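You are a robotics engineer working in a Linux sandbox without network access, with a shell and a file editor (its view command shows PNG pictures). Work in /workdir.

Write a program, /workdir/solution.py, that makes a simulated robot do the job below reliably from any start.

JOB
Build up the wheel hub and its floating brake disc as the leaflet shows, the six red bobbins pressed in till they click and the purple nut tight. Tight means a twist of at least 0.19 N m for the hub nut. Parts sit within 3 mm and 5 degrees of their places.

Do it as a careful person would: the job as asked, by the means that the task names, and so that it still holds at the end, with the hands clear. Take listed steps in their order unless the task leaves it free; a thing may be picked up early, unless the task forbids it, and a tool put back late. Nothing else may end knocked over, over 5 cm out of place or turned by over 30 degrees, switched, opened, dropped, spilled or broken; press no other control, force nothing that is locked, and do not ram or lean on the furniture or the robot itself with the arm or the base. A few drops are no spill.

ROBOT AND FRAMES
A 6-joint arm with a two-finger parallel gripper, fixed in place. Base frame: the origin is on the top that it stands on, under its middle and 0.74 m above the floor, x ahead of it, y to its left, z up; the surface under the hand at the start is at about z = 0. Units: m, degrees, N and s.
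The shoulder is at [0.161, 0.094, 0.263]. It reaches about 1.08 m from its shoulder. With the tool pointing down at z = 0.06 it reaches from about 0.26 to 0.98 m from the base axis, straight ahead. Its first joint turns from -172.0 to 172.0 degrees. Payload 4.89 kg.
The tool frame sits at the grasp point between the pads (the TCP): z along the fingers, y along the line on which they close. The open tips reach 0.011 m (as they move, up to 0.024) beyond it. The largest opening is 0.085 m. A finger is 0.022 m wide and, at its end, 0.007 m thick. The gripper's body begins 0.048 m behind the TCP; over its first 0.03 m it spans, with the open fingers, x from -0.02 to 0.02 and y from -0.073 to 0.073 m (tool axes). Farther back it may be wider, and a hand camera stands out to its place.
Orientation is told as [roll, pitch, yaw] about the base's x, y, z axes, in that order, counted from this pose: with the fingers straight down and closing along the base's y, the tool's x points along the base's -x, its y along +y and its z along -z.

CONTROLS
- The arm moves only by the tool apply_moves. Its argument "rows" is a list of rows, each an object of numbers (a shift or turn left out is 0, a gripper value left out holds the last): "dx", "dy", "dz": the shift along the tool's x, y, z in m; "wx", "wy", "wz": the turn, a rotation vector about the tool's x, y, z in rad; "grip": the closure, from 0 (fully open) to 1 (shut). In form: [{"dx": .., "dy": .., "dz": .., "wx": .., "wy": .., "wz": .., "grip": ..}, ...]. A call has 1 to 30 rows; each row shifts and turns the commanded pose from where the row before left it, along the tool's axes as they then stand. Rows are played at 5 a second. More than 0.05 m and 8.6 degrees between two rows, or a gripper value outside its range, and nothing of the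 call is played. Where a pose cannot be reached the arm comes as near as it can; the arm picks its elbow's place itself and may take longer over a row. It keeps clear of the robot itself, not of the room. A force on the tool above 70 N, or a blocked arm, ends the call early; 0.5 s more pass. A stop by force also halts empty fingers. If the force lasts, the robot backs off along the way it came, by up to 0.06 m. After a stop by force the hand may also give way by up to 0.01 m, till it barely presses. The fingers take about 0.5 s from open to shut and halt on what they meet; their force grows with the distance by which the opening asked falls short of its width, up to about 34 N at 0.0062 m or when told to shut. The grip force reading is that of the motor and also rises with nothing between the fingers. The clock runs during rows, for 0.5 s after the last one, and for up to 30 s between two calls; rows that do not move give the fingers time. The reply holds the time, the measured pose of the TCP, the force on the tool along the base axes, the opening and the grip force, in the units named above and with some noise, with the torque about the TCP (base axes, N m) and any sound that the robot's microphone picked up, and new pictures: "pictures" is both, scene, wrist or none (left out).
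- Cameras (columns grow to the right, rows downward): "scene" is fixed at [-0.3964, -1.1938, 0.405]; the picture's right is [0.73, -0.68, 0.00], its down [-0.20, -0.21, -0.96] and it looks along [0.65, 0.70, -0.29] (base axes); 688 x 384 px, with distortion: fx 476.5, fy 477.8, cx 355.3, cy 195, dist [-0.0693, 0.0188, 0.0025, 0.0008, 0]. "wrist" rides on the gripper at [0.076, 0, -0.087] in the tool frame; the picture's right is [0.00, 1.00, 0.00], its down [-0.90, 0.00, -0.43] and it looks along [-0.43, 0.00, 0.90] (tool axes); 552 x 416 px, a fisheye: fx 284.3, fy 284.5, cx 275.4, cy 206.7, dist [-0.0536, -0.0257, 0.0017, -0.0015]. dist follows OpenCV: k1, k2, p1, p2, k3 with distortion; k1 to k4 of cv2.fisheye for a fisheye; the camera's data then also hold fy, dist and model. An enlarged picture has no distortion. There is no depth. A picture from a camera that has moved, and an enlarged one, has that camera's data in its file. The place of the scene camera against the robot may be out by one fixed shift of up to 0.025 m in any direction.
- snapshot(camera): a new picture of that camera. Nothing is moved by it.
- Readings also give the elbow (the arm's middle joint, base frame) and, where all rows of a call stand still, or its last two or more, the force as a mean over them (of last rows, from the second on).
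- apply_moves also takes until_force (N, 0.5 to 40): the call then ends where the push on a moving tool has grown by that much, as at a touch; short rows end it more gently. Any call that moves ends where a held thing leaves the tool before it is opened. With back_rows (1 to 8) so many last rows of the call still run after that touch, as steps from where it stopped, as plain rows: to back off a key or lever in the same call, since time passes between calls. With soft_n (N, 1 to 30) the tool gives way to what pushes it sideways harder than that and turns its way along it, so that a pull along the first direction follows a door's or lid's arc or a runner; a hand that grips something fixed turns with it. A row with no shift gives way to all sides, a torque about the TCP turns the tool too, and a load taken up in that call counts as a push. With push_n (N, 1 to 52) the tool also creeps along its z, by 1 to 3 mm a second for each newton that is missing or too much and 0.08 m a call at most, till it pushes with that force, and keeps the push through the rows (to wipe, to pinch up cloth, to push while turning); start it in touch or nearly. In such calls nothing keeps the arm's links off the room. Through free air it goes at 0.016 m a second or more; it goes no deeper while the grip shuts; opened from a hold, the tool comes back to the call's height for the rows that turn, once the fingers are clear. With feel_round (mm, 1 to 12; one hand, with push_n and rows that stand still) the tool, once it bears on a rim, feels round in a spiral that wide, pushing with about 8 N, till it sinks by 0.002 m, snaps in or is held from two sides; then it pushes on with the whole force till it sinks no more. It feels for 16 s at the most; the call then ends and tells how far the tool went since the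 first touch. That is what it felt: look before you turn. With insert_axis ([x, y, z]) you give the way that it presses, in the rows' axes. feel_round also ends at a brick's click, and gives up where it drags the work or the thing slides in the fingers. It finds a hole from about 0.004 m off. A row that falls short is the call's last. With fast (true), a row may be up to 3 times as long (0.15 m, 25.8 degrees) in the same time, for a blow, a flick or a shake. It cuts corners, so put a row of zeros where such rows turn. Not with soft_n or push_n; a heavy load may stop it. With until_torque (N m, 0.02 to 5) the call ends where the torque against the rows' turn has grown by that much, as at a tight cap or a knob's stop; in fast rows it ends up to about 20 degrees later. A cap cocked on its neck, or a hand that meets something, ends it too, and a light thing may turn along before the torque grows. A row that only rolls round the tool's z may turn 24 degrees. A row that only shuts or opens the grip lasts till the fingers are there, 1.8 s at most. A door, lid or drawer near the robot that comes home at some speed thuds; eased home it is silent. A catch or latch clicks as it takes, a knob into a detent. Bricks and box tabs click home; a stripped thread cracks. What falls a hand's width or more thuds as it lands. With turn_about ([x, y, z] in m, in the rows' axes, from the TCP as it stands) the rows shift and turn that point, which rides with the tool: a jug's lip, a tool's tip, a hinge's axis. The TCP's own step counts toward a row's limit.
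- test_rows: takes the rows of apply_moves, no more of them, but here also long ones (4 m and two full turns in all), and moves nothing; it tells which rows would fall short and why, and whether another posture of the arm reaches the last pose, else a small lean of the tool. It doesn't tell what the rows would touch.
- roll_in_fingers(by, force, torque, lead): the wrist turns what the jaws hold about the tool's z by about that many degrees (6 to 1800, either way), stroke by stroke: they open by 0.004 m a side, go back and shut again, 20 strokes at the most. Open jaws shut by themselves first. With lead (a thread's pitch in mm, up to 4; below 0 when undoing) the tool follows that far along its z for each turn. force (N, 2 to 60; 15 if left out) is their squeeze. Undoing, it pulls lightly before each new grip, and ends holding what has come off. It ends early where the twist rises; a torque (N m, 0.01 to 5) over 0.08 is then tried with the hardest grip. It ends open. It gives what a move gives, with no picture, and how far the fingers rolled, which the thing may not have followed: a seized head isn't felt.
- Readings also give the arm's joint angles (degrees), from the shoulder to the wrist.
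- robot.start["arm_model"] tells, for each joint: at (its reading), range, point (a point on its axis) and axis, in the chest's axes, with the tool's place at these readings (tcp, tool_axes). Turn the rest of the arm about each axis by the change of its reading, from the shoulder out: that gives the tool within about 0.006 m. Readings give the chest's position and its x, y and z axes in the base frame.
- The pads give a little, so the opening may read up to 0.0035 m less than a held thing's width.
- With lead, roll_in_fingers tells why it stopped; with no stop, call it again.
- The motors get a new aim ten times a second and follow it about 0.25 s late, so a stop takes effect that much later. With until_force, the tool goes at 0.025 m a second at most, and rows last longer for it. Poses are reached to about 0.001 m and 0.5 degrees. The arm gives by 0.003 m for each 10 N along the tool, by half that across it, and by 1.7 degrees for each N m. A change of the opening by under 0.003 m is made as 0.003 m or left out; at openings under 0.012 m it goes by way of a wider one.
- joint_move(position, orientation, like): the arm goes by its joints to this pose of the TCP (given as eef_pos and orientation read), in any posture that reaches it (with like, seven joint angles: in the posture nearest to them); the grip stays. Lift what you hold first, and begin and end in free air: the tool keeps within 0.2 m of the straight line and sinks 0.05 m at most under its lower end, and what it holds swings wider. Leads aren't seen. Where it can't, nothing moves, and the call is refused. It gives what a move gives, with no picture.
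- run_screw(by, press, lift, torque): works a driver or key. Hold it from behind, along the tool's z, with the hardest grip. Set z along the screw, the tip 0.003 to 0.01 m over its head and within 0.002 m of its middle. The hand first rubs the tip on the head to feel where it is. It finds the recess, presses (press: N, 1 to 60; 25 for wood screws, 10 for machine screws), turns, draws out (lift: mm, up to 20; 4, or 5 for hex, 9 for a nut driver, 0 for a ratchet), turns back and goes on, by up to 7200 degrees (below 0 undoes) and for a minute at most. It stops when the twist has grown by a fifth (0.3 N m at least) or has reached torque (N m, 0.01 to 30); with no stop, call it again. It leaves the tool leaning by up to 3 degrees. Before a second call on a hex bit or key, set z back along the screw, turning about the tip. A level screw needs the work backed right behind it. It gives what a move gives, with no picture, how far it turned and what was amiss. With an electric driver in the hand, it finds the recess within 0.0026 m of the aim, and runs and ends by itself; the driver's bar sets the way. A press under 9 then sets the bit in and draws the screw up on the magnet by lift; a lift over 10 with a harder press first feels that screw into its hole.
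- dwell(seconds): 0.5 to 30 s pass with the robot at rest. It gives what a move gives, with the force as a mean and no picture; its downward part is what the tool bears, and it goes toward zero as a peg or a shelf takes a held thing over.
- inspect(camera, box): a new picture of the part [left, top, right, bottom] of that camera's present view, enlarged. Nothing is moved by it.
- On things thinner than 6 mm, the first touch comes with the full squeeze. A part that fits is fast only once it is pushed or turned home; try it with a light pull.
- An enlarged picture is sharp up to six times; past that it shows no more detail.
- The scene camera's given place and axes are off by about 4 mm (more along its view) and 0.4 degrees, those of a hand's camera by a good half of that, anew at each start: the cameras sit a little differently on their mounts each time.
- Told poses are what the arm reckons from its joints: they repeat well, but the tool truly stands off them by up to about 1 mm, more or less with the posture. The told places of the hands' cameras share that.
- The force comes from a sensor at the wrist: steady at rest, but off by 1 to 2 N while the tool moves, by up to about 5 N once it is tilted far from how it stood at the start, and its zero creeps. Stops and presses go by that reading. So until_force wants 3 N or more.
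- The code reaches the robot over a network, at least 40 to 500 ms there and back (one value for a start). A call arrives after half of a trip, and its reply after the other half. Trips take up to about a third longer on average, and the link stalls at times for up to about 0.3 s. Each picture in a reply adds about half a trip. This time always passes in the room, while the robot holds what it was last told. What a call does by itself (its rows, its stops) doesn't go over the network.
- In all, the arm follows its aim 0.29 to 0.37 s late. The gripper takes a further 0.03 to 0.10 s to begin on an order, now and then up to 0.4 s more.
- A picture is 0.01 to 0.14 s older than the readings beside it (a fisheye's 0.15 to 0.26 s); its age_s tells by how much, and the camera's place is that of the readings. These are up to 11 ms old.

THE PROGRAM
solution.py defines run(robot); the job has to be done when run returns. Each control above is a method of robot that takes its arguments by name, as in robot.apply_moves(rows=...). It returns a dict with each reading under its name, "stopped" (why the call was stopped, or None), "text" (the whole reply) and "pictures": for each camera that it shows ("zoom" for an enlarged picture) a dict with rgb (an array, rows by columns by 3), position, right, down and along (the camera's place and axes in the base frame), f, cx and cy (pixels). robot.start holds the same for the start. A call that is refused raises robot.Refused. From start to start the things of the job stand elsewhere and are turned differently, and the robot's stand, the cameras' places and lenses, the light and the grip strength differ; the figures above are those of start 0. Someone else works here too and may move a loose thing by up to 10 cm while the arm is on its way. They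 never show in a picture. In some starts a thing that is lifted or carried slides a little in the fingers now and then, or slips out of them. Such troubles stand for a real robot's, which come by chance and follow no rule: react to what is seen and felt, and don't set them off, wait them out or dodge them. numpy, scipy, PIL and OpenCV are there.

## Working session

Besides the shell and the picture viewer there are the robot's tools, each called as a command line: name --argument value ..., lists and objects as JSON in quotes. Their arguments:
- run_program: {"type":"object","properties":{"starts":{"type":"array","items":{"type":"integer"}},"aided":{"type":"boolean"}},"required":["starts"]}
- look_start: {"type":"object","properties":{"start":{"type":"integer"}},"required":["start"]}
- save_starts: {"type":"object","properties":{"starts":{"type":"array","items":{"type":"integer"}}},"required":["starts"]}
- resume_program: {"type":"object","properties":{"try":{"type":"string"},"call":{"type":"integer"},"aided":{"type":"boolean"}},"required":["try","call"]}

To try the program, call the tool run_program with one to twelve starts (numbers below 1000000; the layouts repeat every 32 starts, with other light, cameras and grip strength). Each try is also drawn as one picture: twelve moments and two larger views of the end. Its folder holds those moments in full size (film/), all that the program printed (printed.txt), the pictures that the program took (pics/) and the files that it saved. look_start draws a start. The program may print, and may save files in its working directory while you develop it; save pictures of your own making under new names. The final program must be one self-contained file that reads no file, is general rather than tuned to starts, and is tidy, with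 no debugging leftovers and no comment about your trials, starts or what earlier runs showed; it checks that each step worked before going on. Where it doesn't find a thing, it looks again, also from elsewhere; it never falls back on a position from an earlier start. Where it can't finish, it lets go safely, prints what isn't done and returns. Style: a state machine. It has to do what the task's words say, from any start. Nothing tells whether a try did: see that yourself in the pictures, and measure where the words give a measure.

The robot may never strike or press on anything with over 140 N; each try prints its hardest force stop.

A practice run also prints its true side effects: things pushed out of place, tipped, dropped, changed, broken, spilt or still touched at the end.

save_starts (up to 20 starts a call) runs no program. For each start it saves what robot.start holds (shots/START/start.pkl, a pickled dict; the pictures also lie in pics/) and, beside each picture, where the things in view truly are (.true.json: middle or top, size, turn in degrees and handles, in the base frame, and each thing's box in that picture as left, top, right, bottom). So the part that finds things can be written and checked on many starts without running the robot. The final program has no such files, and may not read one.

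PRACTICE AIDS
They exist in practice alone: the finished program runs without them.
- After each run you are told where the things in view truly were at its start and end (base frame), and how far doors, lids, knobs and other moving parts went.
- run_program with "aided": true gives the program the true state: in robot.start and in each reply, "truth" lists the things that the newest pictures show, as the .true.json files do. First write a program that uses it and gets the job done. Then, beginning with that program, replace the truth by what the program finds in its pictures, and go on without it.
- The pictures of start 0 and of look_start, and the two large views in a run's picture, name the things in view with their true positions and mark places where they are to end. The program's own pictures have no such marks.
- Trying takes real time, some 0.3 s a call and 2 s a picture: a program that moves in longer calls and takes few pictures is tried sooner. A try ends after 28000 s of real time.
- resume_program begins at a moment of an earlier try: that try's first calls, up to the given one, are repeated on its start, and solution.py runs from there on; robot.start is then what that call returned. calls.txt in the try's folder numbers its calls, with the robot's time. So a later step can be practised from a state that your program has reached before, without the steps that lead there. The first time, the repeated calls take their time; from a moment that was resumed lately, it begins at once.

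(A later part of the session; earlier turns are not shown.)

```bash
cd /workdir && cp solution.py my/final_b.py && sed -n 1,700p solution.py
```

```text
"""Builds up a front wheel hub with a floating brake disc, in the order that its leaflet gives.

The program is a state machine (class Assembly). It rests on three layers: finding things in
pictures, planning round what has been found, and guarded motion. Units are m, N and degrees.
"""
import heapq
import itertools
import math
from collections import Counter
from dataclasses import dataclass, field
from functools import cached_property, lru_cache

import cv2
import numpy as np
from scipy.optimize import least_squares
from scipy.spatial.transform import Rotation

# ---------------------------------------------------------------------------------------------
# Poses
# ---------------------------------------------------------------------------------------------

MM = 0.001
X, Y, Z = np.eye(3)
FINGERS_DOWN = np.diag([-1.0, 1.0, -1.0])


def unit(v):
    return v / np.maximum(np.linalg.norm(v, axis=-1, keepdims=True), 1e-12)


def turn(axis, degrees):
    return cv2.Rodrigues(np.asarray(axis, float) * np.radians(degrees))[0]


def heading(v):
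    return np.degrees(np.arctan2(v[1], v[0]))


def bearing_to(degrees):
    """The level unit vector with this heading."""
    return np.array([np.cos(np.radians(degrees)), np.sin(np.radians(degrees)), 0.0])


def wrap(degrees, period=360.0):
    return (degrees + period / 2) % period - period / 2


def angle_between(a, b):
    return np.degrees(np.arccos(np.clip(unit(a) @ unit(b), -1, 1)))


def swing(a, b):
    """The shortest rotation that takes direction a to direction b."""
    axis = np.cross(a, b)
    return turn(unit(axis) if np.linalg.norm(axis) > 1e-9 else X, angle_between(a, b))


def level_distance(a, b):
    return float(np.hypot(a[0] - b[0], a[1] - b[1]))


def tool_axes(yaw, lean=0.0):
    """Fingers down, turned by yaw and leaning about their closing line (camera up if lean > 0)."""
    return turn(Z, yaw) @ turn(Y, lean) @ FINGERS_DOWN


class Pose:
    """A place p and axes R. a @ b chains two poses; pose(points) carries points out of the frame."""

    def __init__(self, p=(0, 0, 0), R=np.eye(3)):
        self.p, self.R = np.array(p, float), R

    def __matmul__(self, other):
        return Pose(self(other.p), self.R @ other.R)

    def __call__(self, points):
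        return np.asarray(points) @ self.R.T + self.p

    def inverse(self):
        return Pose(-self.p @ self.R, self.R.T)

    def shifted(self, step):
        return Pose(self.p + step, self.R)

    def spun(self, degrees):
        return Pose(self.p, self.R @ turn(Z, degrees))

    def rotation_to(self, other):
        return Rotation.from_matrix(self.R.T @ other.R).as_rotvec()

    def angle_to(self, other):
        return np.degrees(np.linalg.norm(self.rotation_to(other)))

    def distance_to(self, other):
        return float(np.linalg.norm(other.p - self.p))

    def toward(self, other, share):
        return Pose(self.p + share * (other.p - self.p), self.R @ cv2.Rodrigues(share * self.rotation_to(other))[0])

    @property
    def axis(self):
        return self.R[:, 2]

    @property
    def tilt(self):
        return angle_between(self.axis, Z)

    @property
    def yaw(self):
        return heading(self.R[:, 1]) - 90


def flat_pose(p, yaw=0.0):
    return Pose(p, turn(Z, yaw))


# ---------------------------------------------------------------------------------------------
# Shapes: solids to keep clear of, and outlines to fit to pictures (sizes given in mm)
# ---------------------------------------------------------------------------------------------


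class Solid:
    """A box, or a tube round the z axis, in the frame of its pose."""

    def __init__(self, low, high, bore=None, pose=Pose()):
        self.low, self.high, self.bore, self.pose = low, high, bore, pose
        self.middle, self.half = (low + high) / 2, (high - low) / 2
        self.centre = pose(self.middle)
        self.reach = np.linalg.norm(self.half if bore is None else self.half[1:])

    def at(self, pose):
        return Solid(self.low, self.high, self.bore, pose @ self.pose)

    def distance(self, points):
        """How far points lie outside of it; negative inside."""
        q = (points - self.centre) @ self.pose.R
        if self.bore is None:
            d = np.abs(q) - self.half
        else:
            r = np.hypot(q[..., 0], q[..., 1])
            radial = np.maximum(r - self.half[0], self.bore - r) if self.bore else r - self.half[0]
            d = np.stack([radial, np.abs(q[..., 2]) - self.half[2]], -1)
        return np.sqrt((np.maximum(d, 0) ** 2).sum(-1)) + np.minimum(d.max(-1), 0)

    def skin(self, step):
        """Points on its surface, about step apart."""
        def spread(a, b):
            return np.linspace(a, b, max(2, int(np.ceil((b - a) / step)) + 1))

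        if self.bore is None:
            grid = np.array(list(itertools.product(*map(spread, self.low, self.high))))
            return self.pose(grid[(np.isclose(grid, self.low) | np.isclose(grid, self.high)).any(1)])
        rings = []
        for r, z in itertools.product(spread(self.bore, self.half[0]), spread(self.low[2], self.high[2])):
            if r in (self.bore, self.half[0]) or z in (self.low[2], self.high[2]):
                a = spread(0, 2 * np.pi * r)[:-1] / max(r, 1e-9)
                rings.append(np.c_[r * np.cos(a), r * np.sin(a), 0 * a + z] + self.middle * [1, 1, 0])
        return self.pose(np.vstack(rings))


def box(x, y, z, pose=Pose()):
    low, high = np.array([x, y, z], float).T * MM
    return Solid(low, high, pose=pose)


def tube(bore, radius, z, centre=(0, 0)):
    x, y = centre[:2]
    low, high = np.array([[x - radius, y - radius, z[0]], [x + radius, y + radius, z[1]]]) * MM
    return Solid(low, high, bore * MM)


def spokes(x, y, z):
    return [box(x, y, z, flat_pose(0 * Z, a)) for a in range(0, 360, 60)]


def placed(solids, pose):
    return [solid.at(pose) for solid in solids]


def distance_to_any(solids, points, enough=0.03):
    """How far each point lies from the nearest solid, up to a distance that is enough."""
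    low, high = points.reshape(-1, 3).min(0), points.reshape(-1, 3).max(0)
    middle, reach = (low + high) / 2, math.dist(low, high) / 2 + enough
    gaps = np.full(points.shape[:-1], enough)
    for solid in solids:
        if math.dist(solid.centre, middle) < solid.reach + reach and solid.distance(middle) < reach:
            gaps = np.minimum(gaps, solid.distance(points))
    return gaps


# An outline is an array with one row per edge point: its place, then the edge's direction there.

def circle(radius, z, centre=(0, 0), count=40, arc=(0, 360)):
    a = np.radians(np.linspace(*arc, count, endpoint=False))
    points = np.c_[centre[0] + radius * np.cos(a), centre[1] + radius * np.sin(a), 0 * a + z]
    return np.c_[points * MM, -np.sin(a), np.cos(a), 0 * a]


def polyline(corners, count):
    corners = np.array(corners, float) * MM
    share = (np.arange(count)[:, None] + 1) / (count + 1)
    return np.vstack([np.c_[a + share * (b - a), np.tile(unit(b - a), (count, 1))]
                      for a, b in zip(corners, corners[1:])])


def rectangle(x, y, z, count):
    return polyline([(x[i], y[j], z) for i, j in ((0, 0), (1, 0), (1, 1), (0, 1), (0, 0))], count)


def repeated(outline, times):
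    return np.vstack([moved_outline(outline, flat_pose(0 * Z, 360 * k / times)) for k in range(times)])


def moved_outline(outline, pose):
    return np.hstack([pose(outline[:, :3]), outline[:, 3:] @ pose.R.T])


def teeth(count, root, tip, z):
    corners = [(-0.14, tip), (0.14, tip), (0.36, root), (0.64, root), (0.86, tip)]
    return repeated(polyline([bearing_to(a * 360 / count) * r + Z * z for a, r in corners], 1), count)


@dataclass(eq=False)
class Shape:
    """A kind of thing, with its origin in the middle of its underside."""
    name: str
    solids: list
    round_edges: np.ndarray = None      # edges that look the same however the thing is turned
    other_edges: np.ndarray = None
    period: float = 0                   # the turn that takes it into itself; 0 if it is round
    width: float = 0                    # across the place where the fingers take it
    tip_level: float = 0                # how far down the fingertips go there
    travel: float = 0                   # how far it has to be driven on from where it comes to rest

    @cached_property
    def outline(self):
        return np.vstack([e for e in (self.round_edges, self.other_edges) if e is not None])

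    @cached_property
    def radius(self):
        return max(np.abs([*s.low[:2], *s.high[:2]]).max() for s in self.solids)

    @cached_property
    def height(self):
        return max(s.high[2] for s in self.solids)

    @cached_property
    def skin(self):
        return np.vstack([s.skin(min(self.radius / 3, 9 * MM)) for s in self.solids])


def ring_shape(name, bore, radius, height, rims, other_edges=None, period=0, travel=0):
    edges = np.vstack([circle(r, z) for r, z in rims])
    return Shape(name, [tube(bore, radius, (0, height))], edges, other_edges, period,
                 width=2 * radius * MM, tip_level=height / 4 * MM, travel=travel * MM)


HOLE_CIRCLE = 63 * MM
CARRIER = Shape(
    "carrier", [tube(17.8, 27, (0, 19)), tube(26, 51.5, (0, 9))] + spokes((50, 72.5), (-10.5, 10.5), (0, 5)),
    np.vstack([circle(26.2, 19), circle(18.5, 19), circle(51, 9, count=60)]),
    np.vstack([repeated(circle(5.2, 5, (63, 0), 14), 6), repeated(circle(4.5, 9, (0, 39), 20), 3)]),
    period=120, width=54 * MM, tip_level=11 * MM)
DISC = Shape(
    "brake disc", [tube(74, 100, (0, 4))] + spokes((52, 75), (-10, 10), (0, 4)),
    circle(100, 4, count=90),
    repeated(np.vstack([circle(5.15, 4, (63, 0), 12), circle(74, 4, count=6, arc=(15, 51)),
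                        polyline([(73, -12.3, 4), (52, -7, 4), (52, 7, 4), (73, 12.3, 4)], 3)]), 6),
    period=60, width=26 * MM, tip_level=-11.5 * MM)
BOBBIN_RIMS = [np.vstack([circle(8.5, 9.9), circle(8.5, 18.85), circle(7.55, 20)]),     # of its head
               np.vstack([circle(4.8, 1.35), circle(3.6, 0), circle(4.8, 10)])]         # of its stem
BOBBIN = Shape(
    "bobbin", [tube(0, 8.5, (10, 18.9)), tube(0, 7.5, (18, 20)), tube(0, 4.8, (1.3, 10)), tube(0, 3.6, (0, 2))],
    np.vstack([BOBBIN_RIMS[0], BOBBIN_RIMS[1][:40]]),
    width=17 * MM, tip_level=12.3 * MM, travel=1.4 * MM)
BOBBIN_HEAD = np.array([0, 0, 15 * MM])
TOOTHED_RING = ring_shape("toothed ring", 17.8, 29, 9, [(17.8, 9), (17.8, 0.3)], teeth(20, 26, 29, 9), period=18)
BEARING = ring_shape("bearing", 17.8, 27.5, 10,
                     [(17.9, 8.8), (20.4, 9.1), (25.1, 8.9), (27.5, 9), (17.8, 0.6), (27.5, 0.5)])
SPACER = ring_shape("spacer", 17.8, 22, 15, [(17.8, 14.3), (22, 14.3), (17.8, 1), (22, 1)])
NUT = ring_shape("nut", 16.55, 25, 12, [(16.55, 12), (16.55, 0.3)], teeth(12, 23.5, 25, 12), period=30, travel=6.5)

HOLE = Shape("hole", [], circle(5.15, 0))

# The hub jig's x axis points away from its label, toward the leaflet.
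SPINDLE_TOP = 110.5 * MM
STUDS = Shape("studs", [tube(0, 4, (36, 48.5), 39 * bearing_to(a)) for a in (0, 120, 240)], None,
              repeated(circle(2.5, 48.5, (39, 0), 10), 3), period=120)
HUB = Shape(
    "hub jig",
    [tube(0, 17.5, (36, 110.5)), tube(0, 48, (0, 36)), tube(0, 53, (0, 16)), box((-75, 70), (-70, 70), (0, 8))]
    + [tube(0, 7, (8, 15), corner) for corner in itertools.product((-62, 58), (-58, 58))],
    np.vstack([circle(48, 36, count=70), circle(11, 110.5)]),
    np.vstack([rectangle((-75, 70), (-70, 70), 8, 20), rectangle((-72.5, -59.5), (-30, 30), 8.2, 8)]))
WALL = box((360, 500), (-1200, 1200), (0, 1500))
BOARD = Shape("bobbin board", [box((-20, 20), (-135, 135), (0, 18))], None, rectangle((-20, 20), (-135, 135), 18, 20))
DISC_REST = Shape("disc rest", [box((-53, -37), (-95, 95), (0, 22)), box((37, 53), (-95, 95), (0, 22)),
                                box((-37, 37), (-10, 10), (0, 14))], None,
                  repeated(rectangle((37, 53), (-95, 95), 22, 24), 2), period=180)
# The leaflet's origin is the middle of its lower edge.
LEAFLET = Shape(
    "leaflet",
    [box((0, 45), (-210, 210), (0, 306), Pose(R=turn(Y, 30))), box((60, 195), (-210, 210), (0, 110)),
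     box((120, 170), (-210, 210), (0, 230))], None,
    polyline([(153, -210, 265), (0, -210, 0), (0, 210, 0), (153, 210, 265), (153, -210, 265)], 30))


# ---------------------------------------------------------------------------------------------
# The robot's own body
# ---------------------------------------------------------------------------------------------

BASE_AXIS = np.array([0.060, 0.0, 0.263])
UPPER_ARM, FOREARM, WRIST_LINK, TOOL_LENGTH = 0.425, 0.392, 0.100, 0.242
UPPER_ARM_OFFSET, WRIST_OFFSET = 0.138, 0.134
ELBOW_RADIUS = 0.088
POST = np.array([-0.082, -0.173, 0.0])
STAND = [box((-130, 152), (-217, 130), (55, 97)), tube(0, 105, (0, 60)), tube(0, 85, (90, 350), BASE_AXIS / MM),
         tube(0, 42, (90, 1200), POST / MM)]
SHOULDER = tube(0, 75, (0, 232))
CAMERA_PLACE, CAMERA_SLANT = np.array([0.076, 0.0, -0.087]), 25.5
WIDE_OPEN = 0.085
PAD_HALF_WIDTH = 11 * MM


def closure(opening):
    """The gripper value that gives this opening."""
    return float(np.interp(opening / MM, [0, 8.3, 17, 25, 30, 42, 54, 64, 72, 85],
                           [1, 0.9, 0.8, 0.7, 0.65, 0.5, 0.36, 0.25, 0.15, 0]))


def tip_reach(opening):
    """How far the fingertips reach beyond the TCP at this opening."""
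    return np.interp(opening / MM, [0, 25, 44, 54, 65, 75, 85], [24, 23.8, 22, 20.3, 18, 15, 11]) * MM


@lru_cache(None)
def hand_solids(opening_mm):
    """The fingertips and the rest of the hand, in the tool's frame."""
    w, t = opening_mm / 2, tip_reach(opening_mm * MM) / MM
    tip = [box((-11, 11), (w, w + 7), (t - 37.5, t)), box((-7.5, 7.5), (w + 7, w + 13.5), (t - 40, t - 6.5))]
    links = [box((-19.5, 19.5), (w + 5, w + 16), (t - 56, t - 38)), box((-14, 14), (w + 16, w + 32), (t - 56, t - 38)),
             box((-19.5, 19.5), (min(w + 5, 30), w / 2 + 48), (-66, t - 56)), box((-14, 14), (30, 70), (-92, -66))]
    other_side = flat_pose(0 * Z, 180)
    body = [box((-20, 20), (-36, 36), (-80, -48)), tube(0, 38, (-200, -80)), box((-53, -31), (-17, 17), (-118, -82)),
            box((60, 96), (-17, 17), (-116, -80)), box((30, 70), (-15, 15), (-135, -105))]
    return tip + placed(tip, other_side), links + placed(links, other_side) + body


@lru_cache(None)
def hand_skin(opening_mm):
    """Points on the fingertips, points on the rest of the hand, and the extra room that those get."""
    tips, rest = hand_solids(opening_mm)
    fine, coarse = np.vstack([s.skin(5.5 * MM) for s in tips]), np.vstack([s.skin(16 * MM) for s in rest])
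    return fine, coarse, np.where(coarse[:, 2] > -0.07, 1 * MM, 5 * MM)


@dataclass
class Posture:
    """What a tool pose asks of the arm."""
    strain: float           # 0 where the arm is at ease, 1 and more where it cannot go
    yaw: float              # the tool's yaw, counted on through the last joint's range
    balls: np.ndarray       # the forearm and the wrist, as rows of x, y, z and radius
< truncated lines 363-407 >
...""How many steps of at most this shift and turn lead from one tool pose to another."""
    angle = abs(posture(end).yaw - posture(start).yaw) + angle_between(start.axis, end.axis)
    return max(1, math.ceil(max(start.distance_to(end) / shift, angle / degrees)))


def traced(path, shift, degrees):
    """The poses along a path of tool poses, in steps of at most this shift and turn."""
    poses = [path[0]]
    for start, end in zip(path, path[1:]):
        poses += glide(start, end, np.linspace(0, 1, 1 + steps_between(start, end, shift, degrees))[1:])
    return poses


# ---------------------------------------------------------------------------------------------
# Pictures
# ---------------------------------------------------------------------------------------------


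def sample(image, uv):
    """Interpolated values of an image at an array of pixel places."""
    flat = uv.reshape(-1, 2).astype(np.float32)
    grid = np.resize(flat, (-(-len(flat) // 1024), 1024, 2))
    values = cv2.remap(image, grid, None, cv2.INTER_LINEAR, borderMode=cv2.BORDER_REPLICATE)
    return values.reshape(-1, *image.shape[2:])[:len(flat)].reshape(uv.shape[:-1] + image.shape[2:])


def in_sight(eye, points, solids):
    steps = np.geomspace(1.2 * MM, 0.16, 26)[:, None, None]
    return distance_to_any(solids, points + steps * unit(eye - points), 1 * MM).min(0) > -0.25 * MM


class View:
    """A picture with its camera. mount, a shift and a turn in the tool's axes, corrects the hand's camera."""

    def __init__(self, picture, tool=None, opening=WIDE_OPEN, mount=None):
        self.rgb, self.mount, self.tool, self.opening = picture["rgb"], mount, tool, opening
        self.told = Pose(picture["position"], np.array([picture["right"], picture["down"], picture["along"]]).T)
        self.focal = np.array([picture["f"], picture.get("fy", picture["f"])])
        self.centre = np.array([picture["cx"], picture["cy"]])
        self.model, self.dist = picture.get("model"), picture.get("dist")

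    @property
    def camera(self):
        if self.tool is None:
            return self.told
        shift, spin = self.mount.reshape(2, 3) @ self.tool.R.T
        return Pose(self.told.p + shift, cv2.Rodrigues(spin)[0] @ self.told.R)

    def project(self, points):
        q = self.camera.inverse()(points)
        xy = q[..., :2] / np.maximum(q[..., 2:], 1e-3)
        r2 = (xy ** 2).sum(-1, keepdims=True)
        if self.model == "fisheye":
            r = np.sqrt(r2) + 1e-12
            a = np.arctan(r)
            xy = xy * a / r * np.polyval([*self.dist[::-1], 1], np.minimum(a, 1.2) ** 2)
        elif self.model:
            xy = xy * np.polyval([self.dist[1], self.dist[0], 1], np.minimum(r2, 1))
        return xy * self.focal + self.centre

    def rays(self, uv):
        xy = ((np.atleast_2d(uv) - self.centre) / self.focal)[None]
        if self.model:
            undistort = cv2.fisheye.undistortPoints if self.model == "fisheye" else cv2.undistortPoints
            xy = undistort(xy, np.eye(3), np.array(self.dist, float)).reshape(1, -1, 2)
        return unit(np.c_[xy[0], np.ones(xy.shape[1])]) @ self.camera.R.T

    def on_level(self, uv, z):
        """Where the rays through these pixels meet the level z."""
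        eye, rays = self.camera.p, self.rays(uv)
        return eye + rays * (z - eye[2]) / np.minimum(rays[:, 2:], -1e-3)

    def pixels_per_metre(self, point):
        return self.focal[0] / np.linalg.norm(point - self.camera.p)

    def cover(self, solids, grow=0):
        """The mask of the pixels that these solids take up."""
        mask = np.zeros(self.rgb.shape[:2], np.uint8)
        to_camera = self.camera.inverse()
        for solid in solids:
            points = solid.skin(max(solid.reach / 3, 3 * MM))
            points = points[unit(to_camera(points))[:, 2] > 0.3]
            if len(points) > 2:
                hull = cv2.convexHull(np.clip(self.project(points), -4000, 4000).round().astype(np.int32))
                cv2.fillConvexPoly(mask, hull, 1)
        return cv2.dilate(mask, np.ones((2 * grow + 1,) * 2, np.uint8)) > 0

    @cached_property
    def usable(self):
        """1 where the picture shows the room; 0 at its rim, on the hand and in the shade of the pads."""
        mask = np.zeros(self.rgb.shape[:2], bool)
        mask[3:-3, 3:-3] = True
        if self.model == "fisheye":
            v, u = np.indices(mask.shape)
            mask &= np.hypot(u - self.centre[0], v - self.centre[1]) < 0.97 * self.centre[0]
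        if self.tool is not None:
            tips, rest = hand_solids(round(self.opening / MM))
            shade = hand_solids(round(max(self.opening / MM - 5, 0)))[0]
            ahead = [solid for solid in tips + shade + rest if solid.low[0] < 0.02]
            mask &= ~self.cover(placed(ahead, self.tool), grow=3)
        return mask.astype(np.float32)

    @cached_property
    def tones(self):
        """The picture with its dark tones lifted, for finding edges."""
        return cv2.GaussianBlur(16 * np.sqrt(self.rgb.astype(np.float32) + 4), (0, 0), 0.9)

    @cached_property
    def colours(self):
        """Per pixel the logs of red / green, of blue / green and of the brightness."""
        log = np.log(cv2.GaussianBlur(self.rgb.astype(np.float32), (0, 0), 0.8) + 6)
        return np.dstack([log[..., 0] - log[..., 1], log[..., 2] - log[..., 1], log.mean(2)])

    @cached_property
    def hues(self):
        """The colours against that of the table top, which takes out the light and the colour cast."""
        pixels = self.colours[::3, ::3].reshape(-1, 3)
        table = np.array([0.26, -0.33, 4.7])
        for width in (0.2, 0.1, 0.07):
            alike = (np.linalg.norm(pixels[:, :2] - table[:2], axis=1) < width) & (pixels[:, 2] > 3.6)
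            if alike.mean() > 0.03:
                table = np.median(pixels[alike], axis=0)
        return (self.colours - table).astype(np.float32)

    def sees(self, points, solids=()):
        """Which points lie in the picture with nothing in front of them."""
        seen = sample(self.usable, self.project(points)) > 0.99
        return seen & in_sight(self.camera.p, points, solids) if solids else seen

    def normals(self, outline):
        """The pixel places of an outline, and the directions across it in the picture."""
        uv = self.project(outline[:, :3])
        along = unit(self.project(outline[:, :3] + 1e-4 * outline[:, 3:]) - uv)
        return uv, along[:, ::-1] * [1, -1]

    def edge_strength(self, uv, across, blur):
        """From 0 to 1, how clearly an edge runs through each place, square to the given direction."""
        soft = cv2.GaussianBlur(self.tones, (0, 0), blur)
        gx, gy = (sample(cv2.Sobel(soft, -1, *order) * (blur + 1) / 8, uv) for order in ((1, 0), (0, 1)))
        nx, ny = across[..., :1], across[..., 1:]
        step = np.linalg.norm(gx * nx + gy * ny, axis=-1) - np.linalg.norm(gy * nx - gx * ny, axis=-1)
        return np.tanh(step / 16)

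    def nearest_edges(self, uv, across, window):
        """The offsets, in pixels, to the best edge within a window, and whether there is one."""
        steps = np.arange(-window - 1, window + 1.25, 0.5)
        profile = sample(self.tones, uv[:, None] + steps[:, None] * across[:, None])
        slope, steps = np.linalg.norm(profile[:, 2:] - profile[:, :-2], axis=2), steps[1:-1]
        before, here, after = slope[:, :-2], slope[:, 1:-1], slope[:, 2:]
        merit = here * (here >= before) * (here >= after) * np.exp(-0.5 * (steps[1:-1] / window) ** 2)
        best = np.arange(len(uv)), merit.argmax(1)
        a, b, c = before[best], here[best], after[best]
        return steps[1:-1][best[1]] + 0.25 * (a - c) / np.minimum(a - 2 * b + c, -1e-6), merit[best] > 3.5


# ---------------------------------------------------------------------------------------------
# Fitting shapes to pictures
# ---------------------------------------------------------------------------------------------

ON_A_LEVEL = np.array([50 * MM, 50 * MM, 0, 0, 0, 30])      # how far x, y, z and three turns may be off
ANY_WAY = np.array([50 * MM, 50 * MM, 20 * MM, 15, 15, 30])
GOOD_FIT, SURE_FIT = 0.5, 0.62                              # shares of an outline that lie on edges
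MOUNT_PLAY = np.array([2 * MM] * 3 + [np.radians(0.04)] * 3)
VIEW_SLACK = 0.04 * MM


def nudged(pose, change, axes):
    return Pose(pose.p + axes @ change[:3], cv2.Rodrigues(axes @ np.radians(change[3:]))[0] @ pose.R)


def outline_scores(views, outline, poses, blur, solids=()):
    """For each pose, how well the outline lies on edges."""
    total, count = np.zeros(len(poses)), np.zeros(len(poses))
    for view in views:
        edges = np.vstack([moved_outline(outline, pose) for pose in poses])
        uv, across = view.normals(edges)
        seen = view.sees(edges[:, :3], solids).reshape(len(poses), -1)
        strength = view.edge_strength(uv, across, max(0.6, blur * view.pixels_per_metre(poses[0].p)))
        total += (strength.reshape(seen.shape) * seen).sum(1)
        count += seen.sum(1)
    return total / np.maximum(count, 0.5 * count.max() + 1)


def showing(views, outline, shape, pose, solids):
    """The part of a shape's outline that is not hidden in all views."""
    screens = placed(shape.solids, pose) + list(solids)
    seen = np.any([view.sees(pose(outline[:, :3]), screens) for view in views], axis=0)
    return outline[seen] if seen.sum() > 8 else outline


def search_shape(views, shape, pose, span, solids=(), any_turn=True, axes=np.eye(3)):
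    """The pose within span of the given one, along the first two axes, whose outline lies best on edges."""
    def best(outline, poses, blur):
        return poses[np.argmax(outline_scores(views, showing(views, outline, shape, pose, solids), poses, blur))]

    outline = shape.round_edges if any_turn and shape.round_edges is not None else shape.outline
    while span > 1.2 * MM:
        steps = np.linspace(-span, span, 17)
        pose = best(outline, [pose.shifted(axes @ (x, y, 0)) for x in steps for y in steps], span / 12)
        span /= 5
    if any_turn and shape.period:
        turns = np.arange(0, shape.period, np.degrees(0.8 * MM / shape.radius)) - shape.period / 2
        pose = best(shape.other_edges, [pose.spun(a) for a in turns], 0.6 * MM)
    return pose


def search_leaning(views, shape, near, heights, solids):
    """A few guesses at the pose of a part that may lean on something, bred from the best of many random ones."""
    def lowest(pose):
        return pose.p[2] - shape.radius * np.hypot(*pose.axis[:2])

    random, outline = np.random.default_rng(0), showing(views, shape.round_edges, shape, near, solids)[::2]
    span, blur = 12 * MM + shape.radius / 8, 0.8 * MM + shape.radius / 30
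    spread = np.array([span, span, np.ptp(heights) / 2, 28, 28, 0])
    middle = Pose([*near.p[:2], np.mean(heights)])
    families = [[nudged(middle, change * spread, np.eye(3)) for change in random.uniform(-1, 1, (1500, 6))]
                for _ in range(4)]
    for shrink in (0.16, 0.12, 0.09, 0.06, 0.04, 0.025):
        for index, poses in enumerate(families):
            poses = [pose for pose in poses if lowest(pose) > heights[0] - 4 * MM] or poses
            scores = outline_scores(views, outline, poses, max(0.5 * MM, blur * shrink / 0.16))
            best = [poses[k] for k in np.argsort(-scores)[:20]]
            families[index] = best + [nudged(pose, change * spread, np.eye(3))
                                      for pose in best for change in random.normal(0, shrink, (20, 6))]
    return [poses[0] for poses in families]


def fit_shape(views, shape, pose, play, solids=(), windows=(2.5, 1.5, 0.9, 0.6), axes=np.eye(3), mount=None, slack=0):
    """Draws an outline onto the edges in the views. Gives its pose and the share of it that is met.

    play is told along the given axes. If the views' common mount is given, that is adjusted too.
    With slack, each view may slide a little, as the arm stands slightly off the pose that it tells.
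    """
    spread = np.r_[play, MOUNT_PLAY * (mount is not None), np.full(2 * len(views), slack)]
    free, values, share = spread > 0, np.zeros(len(spread)), 0.0
    slides = values[12:].reshape(-1, 2)

    def apply(x):
        values[free] = x * spread[free]
        if mount is not None:
            mount[:] = values[6:12]
        return nudged(pose, values[:6], axes)

    def misses(x):
        now = apply(x)
        return np.concatenate([((view.project(now(points)) + slide * scale - target) * across).sum(1)
                               for slide, (view, scale, points, target, across) in zip(slides, pairs)])

    def costs(x):
        gaps = misses(x)
        return np.r_[np.sign(gaps) * np.sqrt(np.log1p(gaps ** 2)), 0.5 * x]

    values[6:12] = 0 if mount is None else mount
    x = values[free] / spread[free]
    for window in windows:
        now, pairs, seen_count = apply(x), [], 0
        edges = moved_outline(shape.outline, now)
        for view, slide in zip(views, slides):
            scale = view.pixels_per_metre(now.p)
            reach = window * MM * scale
            uv, across = view.normals(edges)
            uv += slide * scale
            offset, found = view.nearest_edges(uv, across, max(2.0, reach))
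            seen = view.sees(edges[:, :3], placed(shape.solids, now) + list(solids))
            seen_count += seen.sum()
            use, targets = seen & found, uv + offset[:, None] * across
            pairs.append((view, scale, shape.outline[use, :3], targets[use], across[use] / max(0.6, reach / 3)))
        if sum(len(pair[2]) for pair in pairs) < 12:
            return pose, 0.0
        x = least_squares(costs, x, max_nfev=12, x_scale="jac").x
        share = (np.abs(misses(x)) < 1.5).sum() / max(seen_count, 0.3 * len(shape.outline))
    return apply(x), share


def refit(views, shape, pose, play, solids=(), axes=np.eye(3)):
    """Corrects a pose that is known to a few mm."""
    windows = np.geomspace(max(1.2, 45 * shape.radius), 0.5, 4)
    rough = search_shape(views, shape, pose, 5 * MM, solids, any_turn=False, axes=axes)
    return fit_shape(views, shape, rough, play, solids, windows, axes)


COMPASS = circle(1 / MM, 0, count=72)[:, :2]


def red_border(view, near):
    """The pixel places round the red patch that lies nearest to a point, or None."""
    red = (view.colours[..., 0] > 0.68) & (view.colours[..., 0] + 0.6 * view.colours[..., 1] > 0.6)
    red = cv2.morphologyEx(red.astype(np.uint8), cv2.MORPH_OPEN, np.ones((5, 5)))
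    scale, centre = view.pixels_per_metre(near), view.project(near)
    patches = [c for c in cv2.findContours(red, cv2.RETR_EXTERNAL, cv2.CHAIN_APPROX_NONE)[0]
               if cv2.contourArea(c) > (7 * MM * scale) ** 2]
    patch = max(patches, key=lambda c: cv2.pointPolygonTest(c, tuple(centre), True), default=None)
    if patch is None or cv2.pointPolygonTest(patch, tuple(centre), True) < -15 * MM * scale:
        return None
```

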